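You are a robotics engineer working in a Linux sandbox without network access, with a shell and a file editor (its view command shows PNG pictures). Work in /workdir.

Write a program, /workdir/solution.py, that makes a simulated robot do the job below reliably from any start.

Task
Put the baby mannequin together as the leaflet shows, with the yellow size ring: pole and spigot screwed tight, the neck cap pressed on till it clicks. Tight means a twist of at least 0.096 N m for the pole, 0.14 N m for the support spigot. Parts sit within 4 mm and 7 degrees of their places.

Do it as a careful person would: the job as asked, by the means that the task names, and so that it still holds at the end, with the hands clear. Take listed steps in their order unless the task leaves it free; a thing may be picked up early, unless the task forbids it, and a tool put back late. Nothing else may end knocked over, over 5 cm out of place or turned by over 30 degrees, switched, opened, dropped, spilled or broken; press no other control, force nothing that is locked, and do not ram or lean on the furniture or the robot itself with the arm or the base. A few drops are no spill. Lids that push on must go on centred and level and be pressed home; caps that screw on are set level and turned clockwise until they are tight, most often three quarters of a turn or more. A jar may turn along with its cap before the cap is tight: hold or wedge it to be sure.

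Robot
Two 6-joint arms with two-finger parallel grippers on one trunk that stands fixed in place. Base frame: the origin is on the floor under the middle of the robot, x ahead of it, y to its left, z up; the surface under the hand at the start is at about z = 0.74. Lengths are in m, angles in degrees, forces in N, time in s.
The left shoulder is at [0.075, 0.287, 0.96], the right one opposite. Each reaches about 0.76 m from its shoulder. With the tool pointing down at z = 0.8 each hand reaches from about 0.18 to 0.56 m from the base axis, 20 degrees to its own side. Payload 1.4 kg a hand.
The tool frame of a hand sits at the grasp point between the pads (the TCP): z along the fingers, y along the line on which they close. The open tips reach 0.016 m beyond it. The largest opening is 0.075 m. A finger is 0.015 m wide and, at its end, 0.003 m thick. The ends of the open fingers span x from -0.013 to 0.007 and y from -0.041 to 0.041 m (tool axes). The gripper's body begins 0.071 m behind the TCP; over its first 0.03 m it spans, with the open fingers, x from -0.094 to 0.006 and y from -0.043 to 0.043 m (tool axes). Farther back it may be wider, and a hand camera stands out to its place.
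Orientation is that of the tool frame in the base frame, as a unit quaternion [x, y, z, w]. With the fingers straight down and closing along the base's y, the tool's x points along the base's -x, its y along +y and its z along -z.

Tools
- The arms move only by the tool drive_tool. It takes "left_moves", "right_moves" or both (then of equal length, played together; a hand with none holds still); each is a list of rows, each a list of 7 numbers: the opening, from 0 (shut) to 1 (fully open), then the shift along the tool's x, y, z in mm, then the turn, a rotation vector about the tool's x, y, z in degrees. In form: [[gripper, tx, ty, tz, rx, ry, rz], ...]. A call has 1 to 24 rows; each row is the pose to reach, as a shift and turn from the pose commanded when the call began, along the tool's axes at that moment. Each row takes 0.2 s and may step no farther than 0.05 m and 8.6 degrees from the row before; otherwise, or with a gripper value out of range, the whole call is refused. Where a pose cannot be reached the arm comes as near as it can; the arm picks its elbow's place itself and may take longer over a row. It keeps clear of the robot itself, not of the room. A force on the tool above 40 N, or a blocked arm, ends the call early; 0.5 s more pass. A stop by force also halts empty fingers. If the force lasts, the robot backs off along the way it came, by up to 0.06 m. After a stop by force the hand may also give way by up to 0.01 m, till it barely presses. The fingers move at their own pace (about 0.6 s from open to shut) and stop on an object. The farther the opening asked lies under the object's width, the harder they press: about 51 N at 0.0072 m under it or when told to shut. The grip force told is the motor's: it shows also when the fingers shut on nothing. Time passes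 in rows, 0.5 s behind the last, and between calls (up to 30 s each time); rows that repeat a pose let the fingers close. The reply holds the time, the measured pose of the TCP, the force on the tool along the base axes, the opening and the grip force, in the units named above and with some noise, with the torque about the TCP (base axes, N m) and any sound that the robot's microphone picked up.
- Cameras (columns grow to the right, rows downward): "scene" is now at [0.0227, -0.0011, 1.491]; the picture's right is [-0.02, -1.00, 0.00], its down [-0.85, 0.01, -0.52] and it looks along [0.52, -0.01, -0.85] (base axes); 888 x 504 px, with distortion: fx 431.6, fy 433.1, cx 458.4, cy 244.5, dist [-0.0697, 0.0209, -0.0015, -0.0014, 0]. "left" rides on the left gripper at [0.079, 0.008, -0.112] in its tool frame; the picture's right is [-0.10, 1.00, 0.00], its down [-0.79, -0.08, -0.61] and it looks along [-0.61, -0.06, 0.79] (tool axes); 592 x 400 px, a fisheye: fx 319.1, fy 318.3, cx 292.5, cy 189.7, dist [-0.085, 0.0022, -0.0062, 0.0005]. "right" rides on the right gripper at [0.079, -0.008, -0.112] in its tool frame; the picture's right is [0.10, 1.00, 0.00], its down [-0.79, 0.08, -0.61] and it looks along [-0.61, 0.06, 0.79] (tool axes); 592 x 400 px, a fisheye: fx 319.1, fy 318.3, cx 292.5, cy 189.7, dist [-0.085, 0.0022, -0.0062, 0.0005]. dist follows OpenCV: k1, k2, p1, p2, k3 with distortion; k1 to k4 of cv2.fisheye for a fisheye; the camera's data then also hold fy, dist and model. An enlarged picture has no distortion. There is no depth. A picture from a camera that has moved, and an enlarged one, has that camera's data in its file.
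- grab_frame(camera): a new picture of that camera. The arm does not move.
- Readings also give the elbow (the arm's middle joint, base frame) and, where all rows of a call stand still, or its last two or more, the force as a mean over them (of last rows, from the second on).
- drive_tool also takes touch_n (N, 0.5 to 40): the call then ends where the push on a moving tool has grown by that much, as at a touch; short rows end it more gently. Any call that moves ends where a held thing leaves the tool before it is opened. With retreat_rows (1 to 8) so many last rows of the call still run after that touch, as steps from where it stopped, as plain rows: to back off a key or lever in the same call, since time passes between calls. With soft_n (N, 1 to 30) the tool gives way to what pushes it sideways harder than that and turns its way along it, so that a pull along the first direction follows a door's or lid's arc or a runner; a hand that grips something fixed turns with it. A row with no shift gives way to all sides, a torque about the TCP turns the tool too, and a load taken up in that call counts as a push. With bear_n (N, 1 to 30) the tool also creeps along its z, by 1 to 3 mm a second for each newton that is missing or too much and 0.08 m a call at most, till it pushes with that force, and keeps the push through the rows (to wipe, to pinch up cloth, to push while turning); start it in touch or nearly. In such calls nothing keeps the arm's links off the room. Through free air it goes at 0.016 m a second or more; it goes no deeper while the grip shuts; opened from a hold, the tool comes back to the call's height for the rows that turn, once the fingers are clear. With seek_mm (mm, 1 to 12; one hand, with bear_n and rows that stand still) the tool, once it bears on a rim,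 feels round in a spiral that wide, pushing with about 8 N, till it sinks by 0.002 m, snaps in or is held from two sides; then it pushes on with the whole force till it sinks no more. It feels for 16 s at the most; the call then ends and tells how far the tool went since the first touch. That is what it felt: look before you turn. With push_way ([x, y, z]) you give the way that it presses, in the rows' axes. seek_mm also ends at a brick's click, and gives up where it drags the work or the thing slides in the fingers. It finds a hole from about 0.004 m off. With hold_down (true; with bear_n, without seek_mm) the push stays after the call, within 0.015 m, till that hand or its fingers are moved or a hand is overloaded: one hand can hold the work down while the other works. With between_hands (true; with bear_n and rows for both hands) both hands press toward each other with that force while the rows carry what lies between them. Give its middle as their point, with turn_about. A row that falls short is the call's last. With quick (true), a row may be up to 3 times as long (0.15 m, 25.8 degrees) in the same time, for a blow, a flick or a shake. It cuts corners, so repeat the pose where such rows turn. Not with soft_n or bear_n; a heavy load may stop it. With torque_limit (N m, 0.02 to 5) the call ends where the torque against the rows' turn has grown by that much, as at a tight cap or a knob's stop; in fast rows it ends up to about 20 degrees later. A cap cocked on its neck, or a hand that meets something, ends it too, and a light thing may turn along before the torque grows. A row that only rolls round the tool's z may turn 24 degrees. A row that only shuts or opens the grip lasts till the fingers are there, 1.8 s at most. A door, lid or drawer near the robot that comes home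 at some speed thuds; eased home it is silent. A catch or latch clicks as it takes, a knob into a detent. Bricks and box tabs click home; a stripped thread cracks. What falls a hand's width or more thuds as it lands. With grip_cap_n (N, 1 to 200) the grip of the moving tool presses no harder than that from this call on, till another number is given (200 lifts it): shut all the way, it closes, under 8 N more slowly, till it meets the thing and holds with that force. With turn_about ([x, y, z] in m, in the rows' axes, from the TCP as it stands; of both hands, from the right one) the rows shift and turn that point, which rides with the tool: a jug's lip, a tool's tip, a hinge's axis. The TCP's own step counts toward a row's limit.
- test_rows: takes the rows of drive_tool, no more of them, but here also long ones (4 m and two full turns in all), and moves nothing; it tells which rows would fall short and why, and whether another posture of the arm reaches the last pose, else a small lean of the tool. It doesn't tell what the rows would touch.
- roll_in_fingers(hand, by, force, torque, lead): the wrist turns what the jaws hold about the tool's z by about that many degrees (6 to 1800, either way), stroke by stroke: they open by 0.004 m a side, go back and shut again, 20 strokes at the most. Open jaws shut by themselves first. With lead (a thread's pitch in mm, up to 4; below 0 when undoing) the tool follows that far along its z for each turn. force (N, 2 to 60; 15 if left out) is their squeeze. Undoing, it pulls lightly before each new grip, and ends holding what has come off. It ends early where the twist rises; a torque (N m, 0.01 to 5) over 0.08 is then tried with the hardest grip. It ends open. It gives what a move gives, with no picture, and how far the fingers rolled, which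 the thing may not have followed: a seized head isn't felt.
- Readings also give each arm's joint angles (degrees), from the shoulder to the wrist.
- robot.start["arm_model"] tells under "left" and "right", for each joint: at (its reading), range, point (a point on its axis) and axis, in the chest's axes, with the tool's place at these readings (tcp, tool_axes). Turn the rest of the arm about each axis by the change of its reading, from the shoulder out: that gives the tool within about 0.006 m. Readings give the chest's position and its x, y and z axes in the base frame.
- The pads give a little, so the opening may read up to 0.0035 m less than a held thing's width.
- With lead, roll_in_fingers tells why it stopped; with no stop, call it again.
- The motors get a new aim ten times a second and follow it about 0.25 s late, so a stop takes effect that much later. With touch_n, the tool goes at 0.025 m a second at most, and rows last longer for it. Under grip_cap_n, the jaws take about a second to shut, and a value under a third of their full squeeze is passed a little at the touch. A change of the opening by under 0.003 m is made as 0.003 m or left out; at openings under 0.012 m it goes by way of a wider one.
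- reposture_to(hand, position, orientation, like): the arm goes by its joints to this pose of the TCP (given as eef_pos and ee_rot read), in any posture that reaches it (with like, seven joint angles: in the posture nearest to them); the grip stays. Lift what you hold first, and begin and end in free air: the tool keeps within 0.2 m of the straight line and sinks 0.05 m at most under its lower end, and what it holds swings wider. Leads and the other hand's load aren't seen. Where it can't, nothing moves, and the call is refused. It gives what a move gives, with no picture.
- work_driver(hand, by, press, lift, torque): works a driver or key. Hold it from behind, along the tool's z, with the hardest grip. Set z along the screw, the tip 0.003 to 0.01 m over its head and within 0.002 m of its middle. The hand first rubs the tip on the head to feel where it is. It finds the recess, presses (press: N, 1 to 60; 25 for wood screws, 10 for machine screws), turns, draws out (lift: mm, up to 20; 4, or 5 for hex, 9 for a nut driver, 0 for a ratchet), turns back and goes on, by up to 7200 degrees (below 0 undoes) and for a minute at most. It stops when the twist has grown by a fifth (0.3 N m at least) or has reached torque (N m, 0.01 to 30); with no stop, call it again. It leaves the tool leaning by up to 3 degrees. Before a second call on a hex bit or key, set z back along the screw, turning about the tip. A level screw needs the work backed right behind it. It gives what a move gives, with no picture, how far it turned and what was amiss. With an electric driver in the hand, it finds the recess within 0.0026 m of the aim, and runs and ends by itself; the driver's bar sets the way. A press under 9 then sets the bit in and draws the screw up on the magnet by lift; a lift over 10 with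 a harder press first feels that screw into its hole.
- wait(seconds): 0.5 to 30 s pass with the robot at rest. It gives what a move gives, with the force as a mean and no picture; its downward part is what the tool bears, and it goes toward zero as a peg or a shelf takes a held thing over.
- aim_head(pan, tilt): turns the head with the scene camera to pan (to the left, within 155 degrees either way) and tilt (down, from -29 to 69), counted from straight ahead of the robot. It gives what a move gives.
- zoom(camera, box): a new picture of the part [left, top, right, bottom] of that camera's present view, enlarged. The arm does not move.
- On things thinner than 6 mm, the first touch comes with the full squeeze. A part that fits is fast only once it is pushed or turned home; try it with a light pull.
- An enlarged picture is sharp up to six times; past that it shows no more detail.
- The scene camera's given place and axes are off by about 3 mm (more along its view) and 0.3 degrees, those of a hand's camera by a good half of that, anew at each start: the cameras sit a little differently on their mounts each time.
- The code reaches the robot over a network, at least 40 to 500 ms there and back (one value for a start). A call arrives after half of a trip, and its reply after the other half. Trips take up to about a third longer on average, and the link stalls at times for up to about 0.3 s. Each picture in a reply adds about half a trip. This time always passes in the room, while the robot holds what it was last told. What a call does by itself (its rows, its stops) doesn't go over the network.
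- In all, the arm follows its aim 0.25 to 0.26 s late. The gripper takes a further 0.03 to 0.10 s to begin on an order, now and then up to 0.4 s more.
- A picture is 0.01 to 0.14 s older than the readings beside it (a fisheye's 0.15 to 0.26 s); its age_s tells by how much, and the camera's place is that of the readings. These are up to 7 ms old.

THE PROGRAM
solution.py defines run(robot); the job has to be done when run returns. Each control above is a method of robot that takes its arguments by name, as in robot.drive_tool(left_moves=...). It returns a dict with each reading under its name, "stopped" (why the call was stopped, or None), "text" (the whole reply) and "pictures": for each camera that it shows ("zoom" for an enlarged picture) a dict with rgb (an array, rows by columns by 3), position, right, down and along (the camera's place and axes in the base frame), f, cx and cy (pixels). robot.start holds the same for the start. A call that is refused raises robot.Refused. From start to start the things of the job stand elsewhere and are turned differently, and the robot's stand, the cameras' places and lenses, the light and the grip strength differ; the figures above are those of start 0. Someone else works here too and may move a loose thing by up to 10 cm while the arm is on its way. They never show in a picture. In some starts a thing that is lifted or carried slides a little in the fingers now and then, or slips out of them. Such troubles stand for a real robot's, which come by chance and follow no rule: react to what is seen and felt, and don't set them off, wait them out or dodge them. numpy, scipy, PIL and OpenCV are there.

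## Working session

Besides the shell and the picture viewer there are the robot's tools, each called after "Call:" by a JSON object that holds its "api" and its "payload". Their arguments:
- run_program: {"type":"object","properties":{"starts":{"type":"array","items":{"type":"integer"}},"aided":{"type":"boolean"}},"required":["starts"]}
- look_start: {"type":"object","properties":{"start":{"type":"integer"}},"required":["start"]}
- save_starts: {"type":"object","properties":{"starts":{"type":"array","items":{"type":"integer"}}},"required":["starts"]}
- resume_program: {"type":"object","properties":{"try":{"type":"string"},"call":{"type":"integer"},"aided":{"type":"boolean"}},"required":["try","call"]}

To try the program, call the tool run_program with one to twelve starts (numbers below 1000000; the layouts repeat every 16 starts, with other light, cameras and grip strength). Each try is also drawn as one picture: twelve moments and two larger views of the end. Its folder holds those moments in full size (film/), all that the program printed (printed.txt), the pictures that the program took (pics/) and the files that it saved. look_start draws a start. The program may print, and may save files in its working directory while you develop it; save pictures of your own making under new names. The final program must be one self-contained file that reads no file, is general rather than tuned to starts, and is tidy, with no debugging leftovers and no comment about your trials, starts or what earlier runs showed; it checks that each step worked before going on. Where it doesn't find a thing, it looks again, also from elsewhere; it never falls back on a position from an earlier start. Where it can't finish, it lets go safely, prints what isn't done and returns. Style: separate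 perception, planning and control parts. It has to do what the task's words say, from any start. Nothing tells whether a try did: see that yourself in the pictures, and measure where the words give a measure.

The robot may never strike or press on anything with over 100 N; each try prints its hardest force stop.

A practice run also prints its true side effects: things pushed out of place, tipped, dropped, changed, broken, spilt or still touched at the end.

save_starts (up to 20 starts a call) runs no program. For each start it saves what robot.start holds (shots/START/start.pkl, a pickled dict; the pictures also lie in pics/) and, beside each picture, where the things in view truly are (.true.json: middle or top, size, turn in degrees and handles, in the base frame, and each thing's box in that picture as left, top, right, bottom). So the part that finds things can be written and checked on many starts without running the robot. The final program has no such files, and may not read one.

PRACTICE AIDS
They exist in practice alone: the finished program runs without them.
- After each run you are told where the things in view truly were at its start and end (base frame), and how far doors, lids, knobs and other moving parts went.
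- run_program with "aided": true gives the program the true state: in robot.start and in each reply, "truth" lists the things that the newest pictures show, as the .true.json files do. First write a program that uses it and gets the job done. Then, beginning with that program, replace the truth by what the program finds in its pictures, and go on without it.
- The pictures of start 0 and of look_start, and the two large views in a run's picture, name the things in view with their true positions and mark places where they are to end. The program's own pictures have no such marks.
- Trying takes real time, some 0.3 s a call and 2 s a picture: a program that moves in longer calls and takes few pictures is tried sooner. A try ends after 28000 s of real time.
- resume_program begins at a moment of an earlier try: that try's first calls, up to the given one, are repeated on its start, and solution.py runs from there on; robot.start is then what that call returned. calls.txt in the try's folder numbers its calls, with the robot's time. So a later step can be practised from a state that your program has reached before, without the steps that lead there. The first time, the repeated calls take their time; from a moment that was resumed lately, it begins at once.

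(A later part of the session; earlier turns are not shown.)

```bash
cd /workdir && cat src/20_fit.py src/40_kin.py
```

```text
# ======================================================================================
# Perception: fitting shapes to the edges in pictures
# ======================================================================================

# Usual colour of each material as (warmth = log R/B, log brightness), the table's being zero.
TONES = np.array([(0, 0), (0.7, 0.25), (1.5, -0.1), (2.0, 0.3), (-0.6, -0.5), (1.15, 0.2),
                  (0.4, -0.8), (0.3, 0.0), (0.45, 0.3), (0.4, -0.3)])


class Frame:
    """A pose, given in a parent frame, that fits may correct."""

    def __init__(self, T, parent=None):
        self.T, self.parent = np.array(T, float), parent

    def chain(self):
        return [self] + (self.parent.chain() if self.parent else [])

    def world(self):
        return self.parent.world() @ self.T if self.parent else self.T.copy()

    def join(self, parent):
        """Stays where it is, but moves with this parent from now on."""
        self.T, self.parent = inv(parent.world()) @ self.world() if parent else self.world(), parent


class Body(Frame):
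    def __init__(self, name, shape, T, parent=None):
        super().__init__(T, parent)
        self.name, self.shape = name, shape
        self.spread = np.diag(np.repeat([2 * MM, 2 * DEG], 3) ** 2)

    def middle(self):
        return apply(self.world(), self.shape.centre)

    def lowest(self):
        return apply(self.world(), self.shape.corners)[:, 2].min()

    def surface(self):
        """Comes up out of the table, where a fit has left it too low."""
        if self.parent is None:
            self.T = shift(UP * max(TABLE_Z - self.lowest(), 0)) @ self.T

    def leeway(self, shifts, turns):
        """The covariance if its middle is so far off along the base's axes (mm), and turned about them."""
        A = np.kron(np.eye(2), self.world()[:3, :3].T)
        A[:3, 3:] = np.cross(self.shape.centre, A[3:, 3:].T).T
        return (A * np.r_[np.ones(3) * shifts * MM, np.ones(3) * turns * DEG] ** 2) @ A.T

    def loosen(self, shifts, turns):
        self.spread = self.leeway(shifts, turns)

    def slack(self):
        """The covariance of how a touch may move it: on its host, on the table, or in the fingers."""
        if isinstance(self.parent, Body):
            return self.leeway(*{"hip": (0.4, (0.5, 0.5, 3)), "arm": (1.2, 1.5)}.get(self.name, (0.4, 0.5)))
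        if self.parent is None and self.T[2, 2] > np.cos(DEG) and self.T[2, 3] < TABLE_Z + 2 * MM:
            return self.leeway((2, 2, 0.2), (0.1, 0.1, 2.5))
        return self.leeway(2, 2.5)

    def unsettle(self, scale=1.0):
        self.spread = self.spread + scale ** 2 * self.slack()


def tones_of(rgb):
    """Warmth, brightness, greenness and glare of each pixel."""
    r, g, b = cv2.split(cv2.GaussianBlur(np.log(rgb.astype(np.float32) + 10), (0, 0), 0.6))
    return cv2.merge([r - b, (r + g + b) / 3, g - (r + b) / 2, ((r - 5.52) / 0.04).clip(0, 1)])


class View(Frame):
    """One picture with its lens; the frame is the camera's (x right, y down, z ahead)."""

    def __init__(self, picture, T=None, parent=None):
        super().__init__(self.told(picture) if T is None else T, parent)
        self.f = np.array([picture["f"], picture.get("fy", picture["f"])])
        self.c = np.array([picture["cx"], picture["cy"]])
        self.model, self.dist = picture.get("model"), picture.get("dist")
        self.size = np.array(picture["rgb"].shape[1::-1])
        self.tones, self.screens = tones_of(picture["rgb"]), []

    @staticmethod
    def told(picture):
        axes = np.c_[picture["right"], picture["down"], picture["along"]]
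        return pose(Rotation.from_matrix(axes).as_matrix(), picture["position"])

    def eye(self):
        return self.world()[:3, 3]

    def distort(self, x, y, z):
        k = self.dist
        if self.model == "fisheye":
            r = np.maximum(np.hypot(x, y), 1e-9)
            t = np.minimum(np.arctan2(r, z), 1.35)
            s = t * (1 + t * t * (k[0] + t * t * (k[1] + t * t * (k[2] + t * t * k[3])))) / r
            return np.stack([x * s, y * s], -1)
        z = np.maximum(z, 1e-4)
        a, b = x / z, y / z
        if self.model == "radial":
            r2 = np.minimum(a * a + b * b, 4)
            g = 1 + k[0] * r2 + k[1] * r2 * r2
            a, b = (a * g + 2 * k[2] * a * b + k[3] * (r2 + 2 * a * a),
                    b * g + k[2] * (r2 + 2 * b * b) + 2 * k[3] * a * b)
        return np.stack([a, b], -1)

    def project(self, points):
        local = apply(inv(self.world()), points)
        return self.distort(*np.moveaxis(local, -1, 0)) * self.f + self.c

    def rays(self, pixels):
        goal = (np.asarray(pixels, float) - self.c) / self.f

        def direction(p):
            if self.model != "fisheye":
                return unit(np.concatenate([p, np.ones_like(p[..., :1])], -1))
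            t = norm(p)[..., None]
            return np.concatenate([unit(p) * np.sin(t), np.cos(t)], -1)

        guess = goal.copy()
        for _ in range(8 if self.model else 0):
            guess += goal - self.distort(*np.moveaxis(direction(guess), -1, 0))
        return direction(guess) @ self.world()[:3, :3].T

    def on_level(self, pixels, z):
        rays, eye = self.rays(pixels), self.eye()
        return eye + rays * ((z - eye[2]) / np.minimum(rays[..., 2], -1e-3))[..., None]

    def shows(self, pixels, margin=0):
        inside = ((pixels >= margin) & (pixels <= self.size - 1 - margin)).all(-1)
        return inside & (norm(pixels - self.c) < 290) if self.model == "fisheye" else inside

    def sample(self, pixels):
        return cv2.remap(self.tones, pixels.astype(np.float32), None, cv2.INTER_LINEAR,
                         borderMode=cv2.BORDER_REPLICATE)

    def freeze(self):
        """Stays true to the moment it was taken, wherever the hands go."""
        self.join(None)
        self.screens = [Body(b.name, b.shape, b.world()) for b in self.screens]
        return self

    def sharpen(self, volume, enlargements, f=1400.0):
        """Becomes a sharp view of a volume, pieced together from enlargements of its parts."""
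        local = apply(inv(self.world()), volume)
        spots = local[:, :2] / local[:, 2:] * f
        low, size = spots.min(0), np.ptp(spots, axis=0).astype(int)
        columns, rows = (np.arange(n, dtype=np.float32) + np.float32(a) for n, a in zip(size, low))
        self.tones = np.concatenate([self.sample(self.distort(*np.meshgrid(columns, strip), f) * self.f + self.c)
                                     for strip in np.array_split(rows, 16)])
        self.f, self.c, self.size, self.model = np.full(2, f), -low, size, None
        for picture in enlargements:
            k, tones = f / picture["f"], tones_of(picture["rgb"])
            placing = np.c_[np.eye(2) * k, self.c - k * np.array([picture["cx"], picture["cy"]])]
            plain = cv2.warpAffine(self.tones, placing, tones.shape[1::-1], flags=cv2.WARP_INVERSE_MAP)[::9, ::9]
            tones[..., :3] += np.median((plain - tones[::9, ::9])[plain[..., 1] > 0], 0)[:3]
            cv2.warpAffine(tones, placing, size.tolist(), self.tones, borderMode=cv2.BORDER_TRANSPARENT)


def first_hit(eye, rays, bodies):
    """Depth, material and the body's number (-1: none) for rays from one eye."""
    depth = np.full(len(rays), np.inf)
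    material = np.where(rays[:, 2] < -0.1, TABLE, OTHER)
    owner = np.full(len(rays), -1)
    for number, body in enumerate(bodies):
        back = inv(body.world())
        t, face = body.shape.cast(apply(back, eye), rays @ back[:3, :3].T)
        nearer = t < depth
        depth[nearer], owner[nearer] = t[nearer], number
        material[nearer] = body.shape.material[face[nearer]]
    return depth, material, owner


class Edges:
    """A body's outline in one view, and how much each spot across it looks like that edge."""

    def __init__(self, view, body, scenery, reach, count):
        self.view, self.body, self.reach = view, body, reach
        T, eye = body.world(), view.eye()
        self.scale = view.f[0] / max(norm(body.middle() - eye), 0.05)
        step = max(4 / self.scale, 9 * body.shape.radius / count)
        local, run, crease = body.shape.outline(apply(inv(T), eye), step)
        points = apply(T, local)
        pixels = view.project(points)
        along = unit(view.project(points + run @ T[:3, :3].T * 1e-4) - pixels)
        across = along[:, ::-1] * [1, -1]
        keep = view.shows(pixels, 3)
        local, points, pixels, along, across, crease = (
            a[keep] for a in (local, points, pixels, along, across, crease))
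        self.count = 0
        if not len(local):
            return
        rays = view.rays(np.r_[pixels - 1.5 * across, pixels + 1.5 * across])
        bodies = [body] + [b for b in scenery + view.screens if b is not body]
        depth, material, owner = (a.reshape(2, -1) for a in first_hit(eye, rays, bodies))
        own_depth = norm(points - eye)
        slack = 0.6 * MM + 4 / self.scale
        keep = (depth.max(0) > own_depth - slack) & (owner == 0).any(0)
        keep &= ~((owner > 0) & (depth < own_depth - slack - 2 * MM)).any(0)
        self.local, self.pixels, self.across = local[keep], pixels[keep], across[keep]
        self.material, self.crease = material[:, keep], crease[keep]
        self.count = len(self.local)
        if self.count:
            self._measure(along[keep], float(np.clip(reach * self.scale, 3, 90)))

    def _measure(self, along, reach):
        self.pitch = max(0.5, reach / 24)
        n, w = int(np.ceil(reach / self.pitch)), 3
        marks = np.arange(-n - w, n + w + 1) * self.pitch
        line = self.pixels[:, None] + self.across[:, None] * marks[:, None]
        spread = max(1.0, self.pitch)
        profile = sum(self.view.sample(line + along[:, None] * k * spread) for k in (-2, -1, 0, 1, 2))
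        length = 2 * n + 1
        jump = sum(weight * (profile[:, w + k:w + k + length] - profile[:, w - k:w - k + length])
                   for k, weight in ((1, 0.45), (2, 0.35), (3, 0.2))) / 5
        before, after = self.material
        expected = TONES[after] - TONES[before]
        vague = np.isin(self.material, (STEEL, OTHER)).any(0)
        warm = np.where(vague, np.abs(expected[:, 0]) > 0.8, np.abs(expected[:, 0]) > 0.25)
        light = ~vague & (np.abs(expected[:, 1]) > 0.6)
        size = np.hypot(jump[..., 0], jump[..., 1])
        agreement = (jump[..., :2] * unit(np.sign(expected) * np.c_[warm, 0.7 * light])[:, None]).sum(2)
        strength = np.where((warm | light)[:, None], np.minimum(size, 2 * agreement), size).clip(0)
        full = np.where(warm | light, 0.22, 0.1)[:, None]
        left, mid, right = strength[:, :-2], strength[:, 1:-1], strength[:, 2:]
        peak = (mid >= left) & (mid > right) & self.view.shows(line[:, w + 1:-w - 1], 2)
        between = 0.5 * (left - right) / np.minimum(left - 2 * mid + right, -1e-6)
        score = np.where(peak, mid ** 3 / (mid ** 3 + full ** 3) * (1 + 0.5 * np.minimum(mid, 1)), 0)
        best = np.argsort(-score, axis=1)[:, :5]
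        self.score = np.take_along_axis(score, best, 1)
        self.offset = np.take_along_axis(marks[w + 1:-w - 1] + between.clip(-1, 1) * self.pitch, best, 1)
        self.trust = np.where((self.material == STEEL).any(0) & ~warm, 0.5, 1.0)

    def pull(self, sigma):
        """World points, their gradients, and how far and how surely the edges pull them."""
        points = apply(self.body.world(), self.local)
        pixels = self.view.project(points + np.r_[np.zeros((1, 3)), np.eye(3) * 1e-5][:, None])
        place = ((pixels - self.pixels) * self.across).sum(2)
        gap = self.offset - place[0][:, None]
        likely = self.score * np.exp(-0.5 * (gap / sigma) ** 2)
        total = likely.sum(1) + 1e-12
        self.found = total / (total + 0.15)
        self.gap = (likely * gap).sum(1) / total
        return points, (place[1:] - place[0]).T / 1e-5, self.gap, self.found * self.trust


class Prior:
    """Lets a fit move a frame: spreads along and about its own axes, or a full covariance."""

    def __init__(self, frame, spread, T=None):
        spread = np.asarray(spread, float)
        self.frame, self.T = frame, frame.T.copy() if T is None else T
        self.information = np.diag(spread ** -2.0) if spread.ndim == 1 else np.linalg.inv(spread)

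    def miss(self):
        return twist(inv(self.T) @ self.frame.T)


class Fit:
    """Moves the frames that have priors till the bodies' outlines lie on the views' edges."""

    def __init__(self, views, bodies, priors, scenery=(), reach=8 * MM, count=150, finest=0.8, in_hand=np.inf):
        self.priors = priors
        scenery = list(bodies) + [b for b in scenery if b not in bodies]
        while True:
            self.edges = [Edges(v, b, scenery, min(reach, in_hand) if v.parent in b.chain() else reach, count)
                          for v in views for b in bodies]
            self.edges = [e for e in self.edges if e.count]
            for share in (0.5, 0.5, 0.35, 0.35, 0.25, 0.25, 0.18):
                self._step(share, finest)
            if reach * 0.18 * max([e.scale for e in self.edges] + [0]) < finest:
                break
            reach *= 0.36

    def _step(self, share, finest):
        n = 6 * len(self.priors)
        H, g = np.zeros((n, n)), np.zeros(n)
        for e in self.edges:
            sigma = max(share * e.reach * e.scale, finest)
            points, gradient, gap, weight = e.pull(sigma)
            J = np.zeros((len(points), n))
            for i, prior in enumerate(self.priors):
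                sign = (prior.frame in e.body.chain()) - (prior.frame in e.view.chain())
                if sign:
                    W = prior.frame.world()
                    local = gradient @ W[:3, :3]
                    J[:, 6 * i:6 * i + 6] = sign * np.c_[local, np.cross(apply(inv(W), points), local)]
            weight = weight / (sigma ** 2 + (0.25 * MM * e.scale) ** 2)
            H += (J.T * weight) @ J
            g += J.T @ (weight * gap)
        self.evidence = H.copy()
        for i, prior in enumerate(self.priors):
            span = slice(6 * i, 6 * i + 6)
            H[span, span] += prior.information
            g[span] -= prior.information @ prior.miss()
        self.covariance = np.linalg.inv(H)
        for prior, move in zip(self.priors, (self.covariance @ g).reshape(-1, 6)):
            prior.frame.T = prior.frame.T @ untwist(move)

    def spread_of(self, frame):
        i = 6 * [prior.frame for prior in self.priors].index(frame)
        return self.covariance[i:i + 6, i:i + 6]

    def support(self, body=None, view=None):
        """The share of the visible outline that was found, and how many points that is."""
        chosen = [e for e in self.edges if body in (None, *e.body.chain()) and view in (None, e.view)]
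        found = sum((e.found * e.trust).sum() for e in chosen)
        return found / max(sum(e.trust.sum() for e in chosen), 1), found

    def credit(self, body):
        """The support for a body and what it carries; a middling one where the views show too little of it."""
        shown = sum(e.trust.sum() for e in self.edges if body in (None, *e.body.chain()))
        return self.support(body)[0] if shown > 12 else 0.5


# ======================================================================================
# Planning: the arm's linkage
# ======================================================================================

def rotations(axis, angles):
    """Rotation matrices about one axis, for an array of angles."""
    K = np.cross(np.eye(3), axis)
    angles = np.asarray(angles)[..., None, None]
    return np.eye(3) + np.sin(angles) * K + (1 - np.cos(angles)) * (K @ K)


def poses(R, p):
    T = np.zeros(np.broadcast_shapes(R.shape[:-2], np.shape(p)[:-1]) + (4, 4))
    T[..., :3, :3], T[..., :3, 3], T[..., 3, 3] = R, p, 1
    return T


def leaning(azimuth, tilt):
    """The tool's axes when it points down, tipped by tilt toward azimuth, its camera behind."""
    return rotations(UP, azimuth) @ rotations(EY, -np.asarray(tilt)) @ np.diag([-1.0, 1, -1])


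class Linkage:
    """The six joints of one arm, about its shoulder. Works on single postures and on arrays."""
    POINTS = np.array([(0, 0, 0), (20, 0, 0), (20, 0, 264), (-40, 0, 509), (-40, 0, 583), (-40, 0, 583)]) * MM
    TCP = np.array([44, 0, 166.3]) * MM
    STRETCHED = 24 * DEG

    def __init__(self, side, ranges):
        self.side = side
        self.low, self.high = np.radians(np.delete(np.array(ranges), 2, 0)).T
        self.low[2] = self.STRETCHED - 3 * DEG
        self.axes = np.array([-side * UP, EY, EY, EY, -side * EX, EY])
        self.rest = np.array([[1.0, 0, 0], [0, 0, -side], [0, side, 0]])
        self.tool = pose(self.rest, self.POINTS[5] + self.rest @ self.TCP)

    def frames(self, q):
        """How each of the six links has moved from its place at all angles zero."""
        q, T, links = np.asarray(q), np.eye(4), []
        for i, (point, axis) in enumerate(zip(self.POINTS, self.axes)):
            R = rotations(axis, q[..., i])
            T = T @ poses(R, point - R @ point)
            links.append(T)
        return links

    def forward(self, q):
        return self.frames(q)[5] @ self.tool

    def jacobian(self, q):
        links = self.frames(q)
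        tcp = (links[5] @ self.tool)[:3, 3]
        axes = np.array([T[:3, :3] @ axis for T, axis in zip(links, self.axes)])
        points = np.array([apply(T, point) for T, point in zip(links, self.POINTS)])
        return np.r_[np.cross(axes, tcp - points).T, axes.T]

    def inverse(self, T):
        """The posture with the elbow up; not a number where the pose is out of reach."""
        R = T[..., :3, :3]
        wrist = T[..., :3, 3] - R @ self.TCP
        azimuth = np.arctan2(wrist[..., 1], wrist[..., 0])
        M = rotations(UP, -azimuth) @ R @ self.rest.T
        s = -self.side
        pitch = np.arctan2(M[..., 0, 1] * s, M[..., 2, 1] * s) % (2 * np.pi)
        roll = np.arctan2(M[..., 1, 0] * s, -M[..., 1, 2] * s)
        (_, shoulder, elbow, knuckle, centre, _) = self.POINTS
        upper, fore, last = norm(elbow - shoulder), norm(knuckle - elbow), norm(centre - knuckle)
        x = np.hypot(wrist[..., 0], wrist[..., 1]) - shoulder[0] - last * np.sin(pitch)
        z = wrist[..., 2] - last * np.cos(pitch)
        c = (x * x + z * z - upper ** 2 - fore ** 2) / (2 * upper * fore)
        bend = np.arccos(np.where(np.abs(c) <= 1, c, np.nan))
        lift = np.arctan2(x, z) - np.arctan2(fore * np.sin(bend), upper + fore * c)
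        bend = bend + angle(knuckle - elbow, UP)
        return np.stack([s * azimuth, lift, bend, pitch - lift - bend,
                         np.arccos(np.clip(M[..., 1, 1], -1, 1)), roll], -1)

    def margin(self, q):
        """How far a posture is from the joints' ends and from the stretched arm."""
        ends = np.minimum(q - self.low, self.high - q).min(-1)
        return np.nan_to_num(np.minimum(ends, (q[..., 2] - self.STRETCHED) / 2), nan=-np.pi)

    def weight(self, q):
        """Roughly the torque that gravity puts on each joint."""
        links = self.frames(q)
        masses = [(1, (20, 0, 130), 1.4), (2, (-20, 0, 390), 1.0), (3, (-40, 0, 565), 0.8),
                  (5, (-40, -81 * self.side, 583), 0.6)]
        torques = np.zeros(6)
        for link, centre, mass in masses:
            centre = apply(links[link], np.array(centre) * MM)
            for j in range(link + 1):
                lever = centre - apply(links[j], self.POINTS[j])
                torques[j] += np.cross(lever, -9.81 * mass * UP) @ links[j][:3, :3] @ self.axes[j]
        return torques
```

```bash
cd /workdir && cat src/45_hand.py src/46_find.py
```

```text
# ======================================================================================
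# Perception: where a hand truly is
# ======================================================================================

def balls(*rows):
    return np.array(rows, float).reshape(-1, 4) * MM


def chain_of_balls(a, b, radius, count):
    return balls(*[(*p, radius) for p in np.linspace(a, b, count)])


# Balls (x, y, z, radius) that cover the links, the gripper's body and one finger.
LINK_BALLS = {1: chain_of_balls((20, 0, 100), (20, 0, 264), 48, 4),
              2: chain_of_balls((-40, 0, 290), (-40, 0, 509), 42, 7),
              3: balls((-40, 0, 545, 38), (-40, 0, 583, 38), (-70, 0, 583, 38), (-100, 0, 583, 38))}
CAMERA_CORNERS = apply(pose(rot(EY * -37.7 * DEG), (85, 0, -120.5)),
                       list(itertools.product((-5.5, 5.5), (-13, 0, 13), (-4.5, 4.5))))
PALM_BALLS = np.r_[balls(*[(x, y, -88, 19) for x in (-77, -44, -11) for y in (-27, 0, 27)]),
                   balls((-44, 0, -115, 36), (-44, 0, -145, 36), *[(*p, 7) for p in CAMERA_CORNERS]),
                   chain_of_balls((0, 0, -130), (64, 0, -123), 13, 5)]
FINGER_BALLS = np.concatenate([chain_of_balls((low + r, r, z), (6.5 - r, r, z), r, count)
                               for z, low, r, count in ((14, -5, 1.8, 3), (9, -9.5, 2, 4), (3, -14, 2.3, 4),
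                                                        (-4, -19, 2.7, 4), (-12, -25, 3.4, 4),
                                                        (-22, -32, 4.5, 4), (-33, -40, 6, 4),
                                                        (-46, -56, 8.5, 4), (-62, -94, 12, 5))])
FINGERS = {side: finger(side) for side in (1, -1)}
PALM = Shape(box(BLACK, (-94, 12), (-62, 62), (-100, -55)),
             rod(BLACK, [(38, -200), (38, -100)], sides=12, at=shift(EX * -44 * MM)))
CAMERA = Shape(box(BLACK, (62, 96), (-24, 24), (-130, -94)), box(BLACK, (-10, 62), (-14, 14), (-142, -114)))
LINKS = {1: Shape(rod(OTHER, [(50, 0), (50, 310)], sides=10, at=shift(EX * 20 * MM))),
         2: Shape(rod(OTHER, [(46, 250), (46, 550)], sides=10, at=shift(EX * -40 * MM))),
         3: Shape(box(OTHER, (-130, 0), (-40, 40), (509, 622)))}
OPEN = 0.075


def cover_balls(shape, T):
    """Balls that cover a shape's surface, in the frame where it has the pose T."""
    spacing = np.sqrt(shape.areas.sum() / 160)
    points = apply(T, cloud(shape, spacing))
    return np.c_[points, np.full(len(points), 0.3 * spacing)]


def tool_balls(opening):
    side = FINGER_BALLS + (0, min(opening, OPEN) / 2, 0, 0)
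    return np.r_[PALM_BALLS, side, side * (1, -1, 1, 1)]


class Hand:
    """An arm's readings, and a running estimate of how the true arm differs from them.

    The differences are: an offset of each joint, a shift and turn of the shoulder, the joints'
    give under weight, their backlash, a shift of the tool, and a rest that fades with travel.
    """
    OFFSET, SHOULDER, GIVE, LASH, TOOL, REST = (slice(6 * i, 6 * i + 6) for i in range(6))
    USUAL = np.r_[0, 0.008, -0.005, 0.045, 0, 0, 0.011, 0, -0.003, 0, -0.018, 0,
                  0, 0.001, 0.001, 0.011, 0.011, 0, -0.0023, -0.0015, 0, -0.0013, -0.002, -0.0015,
                  np.zeros(12)]
    SPREAD = np.r_[0.015, 0.018, 0.02, 0.035, 0.035, 0.04, 0.008, 0.005, 0.005, 0.005, 0.008, 0.004,
                   1e-6, 0.001, 0.002, 0.008, 0.008, 1e-6, [0.001] * 6,
                   [0.0007] * 3, [0.003] * 3, [0.001] * 3, [0.003] * 3]

    def __init__(self, name, start):
        self.name, self.side = name, 1 if name == "left" else -1
        self.linkage = Linkage(self.side, start["arm_model"][name]["range"])
        self.shoulder = shift(np.round(start["chest position"], 3) + (0.06, 0.3 * self.side, 0))
        self.errors, self.covariance = self.USUAL.copy(), np.diag(self.SPREAD ** 2)
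        self.q, self.lash, self.load = None, np.zeros(6), None
        self.tool = Frame(np.eye(4))
        self.fingers = [Body("finger", FINGERS[side], np.eye(4), self.tool) for side in (1, -1)]
        self.palm = Body("palm", PALM, np.eye(4), self.tool)
        self.camera = Body("camera", CAMERA, np.eye(4), self.tool)
        self.links = {i: Body("link", shape, np.eye(4)) for i, shape in LINKS.items()}
        self.read(start)
        self.mount = inv(self.told(self.q)) @ View.told(start["pictures"][name])

    def told(self, q):
        """The tool's pose as the motors give it."""
        return self.shoulder @ self.linkage.forward(q)

    def read(self, reply):
        """Takes in a reply, merging its joint angles and its tool pose."""
        q = np.radians(np.delete(reply[self.name + "_joint angles"], 2))
        T, J = self.told(q), self.linkage.jacobian(q)
        R = Rotation.from_quat(reply[self.name + "_ee_rot"]).as_matrix()
        miss = np.r_[reply[self.name + "_eef_pos"] - T[:3, 3], rotvec(R @ T[:3, :3].T)]
        weights = np.repeat([0.12 * MM, 0.06 * DEG], 3) ** -2.0
        q += np.linalg.solve((J.T * weights) @ J + np.eye(6) / (0.06 * DEG) ** 2, J.T @ (weights * miss))
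        if self.q is not None:
            step = q - self.q
            self.lash = np.clip(self.lash + step / (0.15 * DEG), -1, 1)
            fade = np.ones(len(self.errors))
            fade[self.REST] = np.exp(-max(np.abs(step).max() - 0.1 * DEG, 0) / 0.5)
            self.errors *= fade
            self.covariance = self.covariance * np.outer(fade, fade) + np.diag((1 - fade ** 2) * self.SPREAD ** 2)
        self.q, self.width = q, reply[self.name + "_width"]
        self.squeeze = reply[self.name + "_finger_force"]
        self.force = np.array(reply.get(self.name + "_mean force", reply[self.name + "_force"]))
        self._place()

    def _place(self):
        self.tool.T = self.true(self.q)
        for body, side in zip(self.fingers, (1, -1)):
            body.T = shift(EY * side * self.width / 2)
        frames = self.linkage.frames(self.actual())
        for i, body in self.links.items():
            body.T = self.base() @ frames[i]

    def bodies(self):
        return [*self.fingers, self.palm, self.camera, *self.links.values()]

    def base(self):
        return self.shoulder @ untwist(self.errors[self.SHOULDER])

    def bias(self, q):
        """The true joint angles less the read ones."""
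        e = self.errors
        return e[self.OFFSET] + e[self.GIVE] * self.torque(q) + e[self.LASH] * self.lash

    def torque(self, q):
        return self.linkage.weight(q) + self.load_torque(q)

    def load_torque(self, q):
        """What the weight of the thing held puts on the joints."""
        if self.load is None:
            return np.zeros(6)
        lever = self.linkage.forward(q)[:3, :3] @ apply(inv(self.tool.T), self.load.middle())
        weight = -9.81 * MASSES[self.load.name] * UP
        return self.linkage.jacobian(q).T @ np.r_[weight, np.cross(lever, weight)]

    def jacobian(self, point, actual=None):
        """How a point of the tool shifts, and how the tool turns, with each joint."""
        actual = self.actual() if actual is None else actual
        J = self.linkage.jacobian(actual)
        J[:3] += np.cross(J[3:].T, self.linkage.forward(actual)[:3, :3] @ np.asarray(point, float)).T
        return np.kron(np.eye(2), self.base()[:3, :3]) @ J

    def true(self, q):
        e = self.errors
        return self.base() @ self.linkage.forward(q + self.bias(q)) @ untwist(e[self.TOOL] + e[self.REST])

    def rough(self, T):
        """The true joint angles for true tool poses."""
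        return self.linkage.inverse(inv(self.base()) @ T)

    def solve(self, T):
        """The readings at which the tool truly has this pose; at a joint's end it leans, but keeps its place."""
        e, linkage = self.errors, self.linkage
        actual = self.rough(T @ inv(untwist(e[self.TOOL] + e[self.REST])))
        if self.margin(actual) < -6 * DEG:
            raise Trouble("a pose is out of reach")
        q = self.reading(actual)
        beyond = q.clip(linkage.low + DEG, linkage.high - DEG) - q
        if beyond.any():
            J = self.jacobian(np.zeros(3) if self.load is None else self.load.T[:3, 3], actual)
            A = J / np.repeat([MM, 3 * DEG], 3)[:, None]
            beyond[beyond == 0] = np.linalg.lstsq(A[:, beyond == 0], -A @ beyond, rcond=None)[0]
        return q + beyond

    def reading(self, actual):
        return actual - self.bias(actual - self.bias(actual))

    def margin(self, actual):
        return self.linkage.margin(actual - self.errors[self.OFFSET])

    def _sensitivity(self):
        """How the tool's pose, along its own axes, depends on the differences."""
        actual, base = self.actual(), np.eye(6)
        T = self.linkage.forward(actual)
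        J = self.linkage.jacobian(actual)
        base[:3, 3:] = np.cross(np.eye(3), T[:3, 3]).T
        into_tool = np.kron(np.eye(2), T[:3, :3].T)
        return np.c_[into_tool @ np.c_[J, base, J * self.torque(self.q), J * self.lash], np.eye(6), np.eye(6)]

    def prior(self):
        G = self._sensitivity()
        return Prior(self.tool, G @ self.covariance @ G.T + np.diag(np.repeat([0.2 * MM, 0.04 * DEG], 3) ** 2))

    def learn(self, prior, spread):
        """Takes in the pose, and its covariance, that a fit has given the tool."""
        gain = self.covariance @ self._sensitivity().T @ prior.information
        self.errors = self.errors + gain @ prior.miss()
        self.covariance = self.covariance - gain @ (np.linalg.inv(prior.information) - spread) @ gain.T
        self._place()

    def doubt(self):
        """How far off the estimate of the grasp point may be."""
        G = self._sensitivity()[:3]
        return np.sqrt(np.trace(G @ self.covariance @ G.T))

    def actual(self):
        return self.q + self.bias(self.q)

    def cargo(self, opening):
        """The balls that cover the tool, so far open, and what it holds."""
        if self.load is None:
            return tool_balls(opening)
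        return np.r_[tool_balls(self.width), cover_balls(self.load.shape, self.load.T)]

    def balls(self, actual, on_tool):
        """The centres of the balls that cover the arm at true joint angles, and their radii."""
        frames = self.linkage.frames(actual)
        sets = [(frames[i], b) for i, b in LINK_BALLS.items()] + [(frames[5] @ self.linkage.tool, on_tool)]
        centres = [b[:, :3] @ np.swapaxes(T[..., :3, :3], -1, -2) + T[..., None, :3, 3] for T, b in sets]
        return apply(self.base(), np.concatenate(centres, -2)), np.concatenate([b[:, 3] for _, b in sets])

# ======================================================================================
# Perception: finding the things
# ======================================================================================

# For each material, the range of warmth, brightness and greenness in which it shows, the table's being zero.
LOOKS = np.array([[(-0.15, 0.14), (-1.3, 0.6), (-0.1, 0.1)], [(0.41, 0.68), (-0.8, 0.9), (-0.04, 0.12)],
                  [(0.93, 1.8), (-1.2, 0.5), (-0.12, 0.14)], [(0.7, 2.6), (-1.2, 0.8), (0.17, 0.9)],
                  [(-1.2, -0.21), (-1.6, 0.2), (-0.25, 0.02)], [(0.7, 1.0), (-0.7, 0.6), (-0.04, 0.15)],
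                  [(0.15, 0.42), (-3, -0.15), (-0.08, 0.05)], [(0.14, 0.41), (-1.3, 1.2), (-0.06, 0.05)],
                  [(0.27, 0.48), (-0.3, 0.9), (-0.05, 0.05)], [(9, 9), (9, 9), (9, 9)]], np.float32)
BLUR = np.array([0.07, 0.25, 0.04], np.float32)
# How far glare widens these ranges downward and upward.
GLARE = np.array([(0.2, 0, 0), (0, 0, 0.1)], np.float32)
# How well a spot counts as explained by each material, whatever it looks like.
CREDIT = np.array([0, 0.4, 0.4, 0.4, 0.4, 0.4, 0.4, 0.6, 0.9, 0.75])


def disc(cells):
    return cv2.getStructuringElement(cv2.MORPH_ELLIPSE, (int(cells) | 1,) * 2)


class Table:
    """A map of the table's top: how far in from its edge each spot is, and where clutter lies."""
    CELL, SIZE, CORNER = 0.004, (350, 500), np.array([0.0, -1.0])

    def __init__(self, view):
        spots = np.moveaxis(np.indices(self.SIZE), 0, -1) * self.CELL + self.CORNER
        self.points = np.dstack([spots, np.full(self.SIZE, TABLE_Z)])
        tones = view.sample(view.project(self.points))[..., :3]
        middle = (np.abs(spots - (0.55, 0)) < (0.2, 0.45)).all(-1)
        plain = (np.abs(tones - np.median(tones[middle], 0)) < (0.13, 0.7, 0.06)).all(-1).astype(np.uint8)
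        _, patches, sizes, _ = cv2.connectedComponentsWithStats(cv2.morphologyEx(plain, cv2.MORPH_OPEN, disc(7)))
        large = (patches > 0) & (sizes[patches, cv2.CC_STAT_AREA] * self.CELL ** 2 > 0.008)
        top = cv2.fillConvexPoly(np.zeros_like(plain), cv2.convexHull(cv2.findNonZero(large.astype(np.uint8))), 1)
        self.inside = self.CELL * np.subtract(*(cv2.distanceTransform(m, cv2.DIST_L2, 5) for m in (top, 1 - top)))
        self.clutter = np.zeros(self.SIZE, bool)

    def index(self, points):
        cells = ((points[..., :2] - self.CORNER) / self.CELL).round().astype(int)
        return tuple(np.moveaxis(cells.clip(0, np.array(self.SIZE) - 1), -1, 0))

    def mark_clutter(self, evidence):
        """Takes for clutter the unknown patches in a view that are wider than any small part."""
        spots, shown = evidence.spots(self.points)
        strange = shown & np.isinf(evidence.depth[spots]) & (evidence.likeness[spots, TABLE] < 0.4)
        cores = cv2.erode((strange | (self.inside < 0.01)).astype(np.uint8), disc(0.1 / self.CELL))
        self.clutter = cv2.dilate(cores & (self.inside > 0.02), disc(0.13 / self.CELL)) > 0

    def relief(self, bodies, highest=0.02):
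        """The height of the table and of the things on it, as far as these are flat."""
        heights = np.full(self.SIZE, TABLE_Z)
        for body in bodies:
            if body.name in FLAT or highest > 0.02:
                points = apply(body.world(), cloud(body.shape))
                points = points[points[:, 2] < TABLE_Z + highest]
                np.maximum.at(heights, self.index(points), points[:, 2])
        return heights

    def unknown_heights(self):
        """How high things of unknown shape may reach: on the clutter and beside the table."""
        beside = (self.inside < 0.02) & (self.points[..., 0] > self.points[self.inside > 0, 0].min() + 0.09)
        return np.where(beside & (self.inside < -0.01), TABLE_Z + 0.12, (self.clutter | beside) * (TABLE_Z + 0.04))

    def spare(self, bodies):
        """How far each spot is from these things, from the clutter and from the edge."""
        free = (self.relief(bodies, 1.0) == TABLE_Z) & ~self.clutter
        return np.minimum(self.CELL * cv2.distanceTransform(free.astype(np.uint8), cv2.DIST_L2, 5), self.inside + 0.01)

    def hideouts(self, search):
        """Points of the table where a thing may lie that a search has not found."""
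        unknown = (self.inside > 0.01) & ~self.clutter & (self.relief(search.known, 1.0) == TABLE_Z)
        for evidence in search.evidence:
            spots, shown = evidence.spots(self.points)
            unknown &= ~(shown & np.isinf(evidence.depth[spots]) & (evidence.likeness[spots, TABLE] > 0.6))
        unknown = cv2.erode((unknown & (self.points[..., 0] < 0.78)).astype(np.uint8), disc(3)) > 0
        return self.points[unknown] + UP * 0.01


class Evidence:
    """What each spot of a view looks like, and how well the things known so far explain it."""

    def __init__(self, view, table, known):
        self.view, self.eye, self.step = view, view.eye(), max(2, int(view.f[0] / 450))
        self.size = view.size // self.step
        whole = view.tones[:self.size[1] * self.step, :self.size[0] * self.step]
        tones = cv2.resize(whole, self.size.tolist(), interpolation=cv2.INTER_AREA).reshape(-1, 4)
        pixels = np.indices(self.size[::-1])[::-1].reshape(2, -1).T * self.step + (self.step - 1) / 2
        self.rays = view.rays(pixels)
        self.ground = self.eye + self.rays * ((TABLE_Z - self.eye[2]) / np.minimum(self.rays[:, 2:], -1e-3))
        cells = table.index(self.ground)
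        self.on_table = (table.inside[cells] > 0.006) & ~table.clutter[cells] & view.shows(pixels)
        self.depth, self.material = np.full(len(pixels), np.inf), np.where(self.on_table, TABLE, OTHER)
        for body in view.screens + list(known):
            self.add(body)
        bare = tones[self.material == TABLE, :3] if (self.material == TABLE).any() else tones[:, :3]
        glare, tones = tones[:, 3:], tones[:, :3] - np.median(bare, 0)
        self.likeness = np.stack([(np.minimum(tones - low + glare * GLARE[0], high - tones + glare * GLARE[1])
                                   / BLUR + 0.5).clip(0, 1).prod(1) for low, high in LOOKS.transpose(0, 2, 1)], 1)

    def add(self, body):
        back = inv(body.world())
        depth, face = body.shape.cast(apply(back, self.eye), self.rays @ back[:3, :3].T)
        nearer = depth < self.depth
        self.depth[nearer], self.material[nearer] = depth[nearer], body.shape.material[face[nearer]]

    def spots(self, points):
        pixels = self.view.project(points)
        shown = self.view.shows(pixels, self.step)
        column, row = np.moveaxis((pixels * shown[..., None] + 0.5).astype(int) // self.step, -1, 0)
        return row * self.size[0] + column, shown

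    def surplus(self, spots, material):
        """How much better a material would explain these spots than what is thought to be there."""
        present = self.material[spots]
        return self.likeness[spots, material] - np.maximum(self.likeness[spots, present], CREDIT[present])

    def weigh(self, points, areas, material):
        """For each set of points, the area by which they explain the view better, and the area that shows."""
        (spots, shown), depth = self.spots(points), norm(points - self.eye)
        areas = (((self.eye - points) * areas).sum(-1) / depth).clip(0) * (shown & (depth < self.depth[spots]))
        return (areas * self.surplus(spots, material)).sum(1), areas.sum(1)


@functools.cache
def sample_of(shape, count=220):
    """Points on the outside of a shape, their areas as vectors, and their materials; the shape shows an area of 1."""
    points, faces = shape.surface(count)
    seen = np.zeros(count, bool)
    for way in unit(np.array(list(itertools.product((-1, 0.1, 1), repeat=3)))):
        eye = shape.centre + way
        seen |= shape.cast(eye, unit(points - eye))[0] > norm(points - eye) - 1e-4
    return points[seen], shape.normals[faces[seen]] * 4 / seen.sum(), shape.material[faces[seen]]


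class Search:
    """Looks in some views for things that the known ones do not explain."""

    def __init__(self, views, table, known):
        self.views, self.table, self.known = views, table, list(known)
        self.evidence = [Evidence(view, table, known) for view in views]
        self.random = np.random.default_rng(len(views))

    def weigh(self, shape, T):
        if len(T) > 200:
            return np.concatenate([self.weigh(shape, part) for part in np.array_split(T, len(T) // 200 + 1)], 1)
        points, areas, material = sample_of(shape)
        points, areas = (a @ np.swapaxes(T[:, :3, :3], 1, 2) for a in (points, areas))
        return np.sum([e.weigh(points + T[:, None, :3, 3], areas, material) for e in self.evidence], 0)

    def _settle(self, shape, R, middles, relief, eyes):
        """Poses with these axes that slide along their lines of sight till they rest on something."""
        spokes = (sample_of(shape)[0] - shape.centre).astype(np.float32) @ np.swapaxes(R, 1, 2).astype(np.float32)
        for _ in range(2):
            points = middles[:, None].astype(np.float32) + spokes
            clearance = (points[..., 2] - relief[self.table.index(points)]).min(1)
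            middles = middles - (middles - eyes) * (clearance / (middles - eyes)[:, 2])[:, None]
        return poses(R, middles - R @ shape.centre)

    def _seeds(self, shape, count):
        """Points at table level, and the eyes that see the shape's main colour there."""
        material, rows = np.bincount(shape.material, shape.areas).argmax(), []
        for e in self.evidence:
            spots = np.flatnonzero(e.on_table & (e.ground[:, 0] < 0.95))
            spots = spots[e.surplus(spots, material) > 0.45]
            rows.append(np.c_[e.ground[spots], np.tile(e.eye, (len(spots), 1))])
        rows = np.concatenate(rows)
        return np.hsplit(self.random.choice(rows, count) if len(rows) else rows, 2)

    def _likelihood(self, name, T):
        """How likely a thing is to rest in these poses: the lower, the likelier, and on the table only."""
        middles = T[:, :3, :3] @ SHAPES[name].centre + T[:, :3, 3]
        raised = (middles[:, 2] - apply(RESTS[name][0], SHAPES[name].centre)[2]).clip(0) / SHAPES[name].radius
        return (self.table.inside[self.table.index(middles)] > -0.008) / (1 + 0.25 * raised)

    @staticmethod
    def _distinct(name, T, worth, count, apart):
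        """The best poses, but none that differs little from a better one, and not all at one place."""
        shape, ways, R = SHAPES[name], SYMMETRY.get(name, 0), T[:, :3, :3]
        facing = R[:, :, 0] if ways == 1 else (R[:, :, 0, None] * R[:, None, :, 0]).reshape(-1, 9) * (ways > 0)
        marks = np.c_[(R @ shape.centre + T[:, :3, 3]) / shape.radius, R[:, :, 2], facing]
        worth, keep = worth.copy(), []
        while worth.max() > 0 and len(keep) < count:
            keep.append(worth.argmax())
            gaps = marks - marks[keep[-1]]
            worth *= (norm(gaps) > apart) * np.where(norm(gaps[:, :3]) < 1.5, 1 - 1.2 / count, 1)
        return keep

    def guesses(self, name, tilted):
        """The poses that explain the most: as the thing usually rests, or tilted anyhow."""
        shape, random = SHAPES[name], self.random
        relief = cv2.erode(self.table.relief(self.known), disc(3))
        middles, eyes = self._seeds(shape, 3000 if tilted else 1500)
        middles = middles + random.normal(0, 0.5 * shape.radius, middles.shape) * random.random((len(middles), 1)) * (1, 1, 0)
        rests = random.choice(np.array(RESTS[name])[:, :3, :3], len(middles))
        R = rotations(UP, random.uniform(0, 2 * np.pi, len(middles))) @ rests
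        if tilted and len(R):
            R[::2] = Rotation.random(len(R[::2]), random).as_matrix()
        T, worth = np.zeros((0, 4, 4)), np.zeros(0)
        for size, count in zip(np.geomspace(1, 0.05, 20), np.geomspace(200, 30, 20)):
            if not len(R):
                return []
            tries = self._settle(shape, R, middles, relief, eyes)
            T, worth = np.r_[T, tries], np.r_[worth, self.weigh(shape, tries)[0] * self._likelihood(name, tries)]
            keep = self._distinct(name, T, worth, count, (0.2 if tilted else 0.03) + size / 2)
            T, worth, eyes, copies = T[keep], worth[keep], self.evidence[0].eye, np.repeat(T[keep], 6, 0)
            turns = random.normal(0, 0.4 * size, (len(copies), 3)) * (tilted, tilted, 1)
            R = rotations(EX, turns[:, 0]) @ rotations(EY, turns[:, 1]) @ rotations(UP, turns[:, 2]) @ copies[:, :3, :3]
            middles = copies[:, :3, :3] @ shape.centre + copies[:, :3, 3]
            middles[:, :2] += random.normal(0, 0.3 * size * shape.radius, (len(R), 2))
        keep = self._distinct(name, T, worth, *((12, 0.5) if tilted else (6, 0.06)))
        return [T[k] for k in keep if worth[k] > 0.4 * worth.max()]

    def judge(self, name, T, tilted):
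        """Fits a guess to the edges: how good it then is, and the thing."""
        body = Body(name, SHAPES[name], T)
        if tilted:
            body.loosen((4, 4, 2), 8)
        else:
            body.T[2, 3] = TABLE_Z
            body.loosen((8, 8, 0.2), (0.1, 0.1, 10))
        fit = Fit(self.views, [body], [Prior(body, body.spread)], self.known, max(4 * MM, 0.12 * body.shape.radius), 70)
        body.surface()
        body.spread = fit.spread_of(body) + body.slack() / 16
        gain, shown = self.weigh(body.shape, body.T[None])[:, 0] + 1e-9
        mark(body, fit.support()[0], gain / shown, shown)
        sure = fit.support()[0] * (gain > 0.2 * shown) * (gain > (0.3 * min(len(self.views), 3) if tilted else 0.06))
        return sure ** 2 * gain / shown ** 0.5 * self._likelihood(name, body.T[None])[0], sure, gain, body

    def gather(self, names, least=0.55):
        """Finds a thing for each name, the surest first, and gives the names that are left."""
        names, anyhow = list(names), False
        while names:
            offers, left = [], len(names)
            for name in dict.fromkeys(names):
                tilted = anyhow or name in LYING
                offers += [self.judge(name, T, tilted) for T in self.guesses(name, tilted)]
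            passed = set()
            for _, sure, gain, body in sorted(offers, key=lambda offer: -offer[0]):
                if sure > least and body.name in names and body.name not in passed:
                    passed.add(body.name)
                    if self.weigh(body.shape, body.T[None])[0, 0] > 0.75 * gain:
                        names.remove(body.name)
                        self.add(body)
            if len(names) == left and (anyhow or set(names) <= set(LYING)):
                break
            anyhow = len(names) == left
        return names

    def add(self, body):
        self.known.append(body)
        for evidence in self.evidence:
            evidence.add(body)
```

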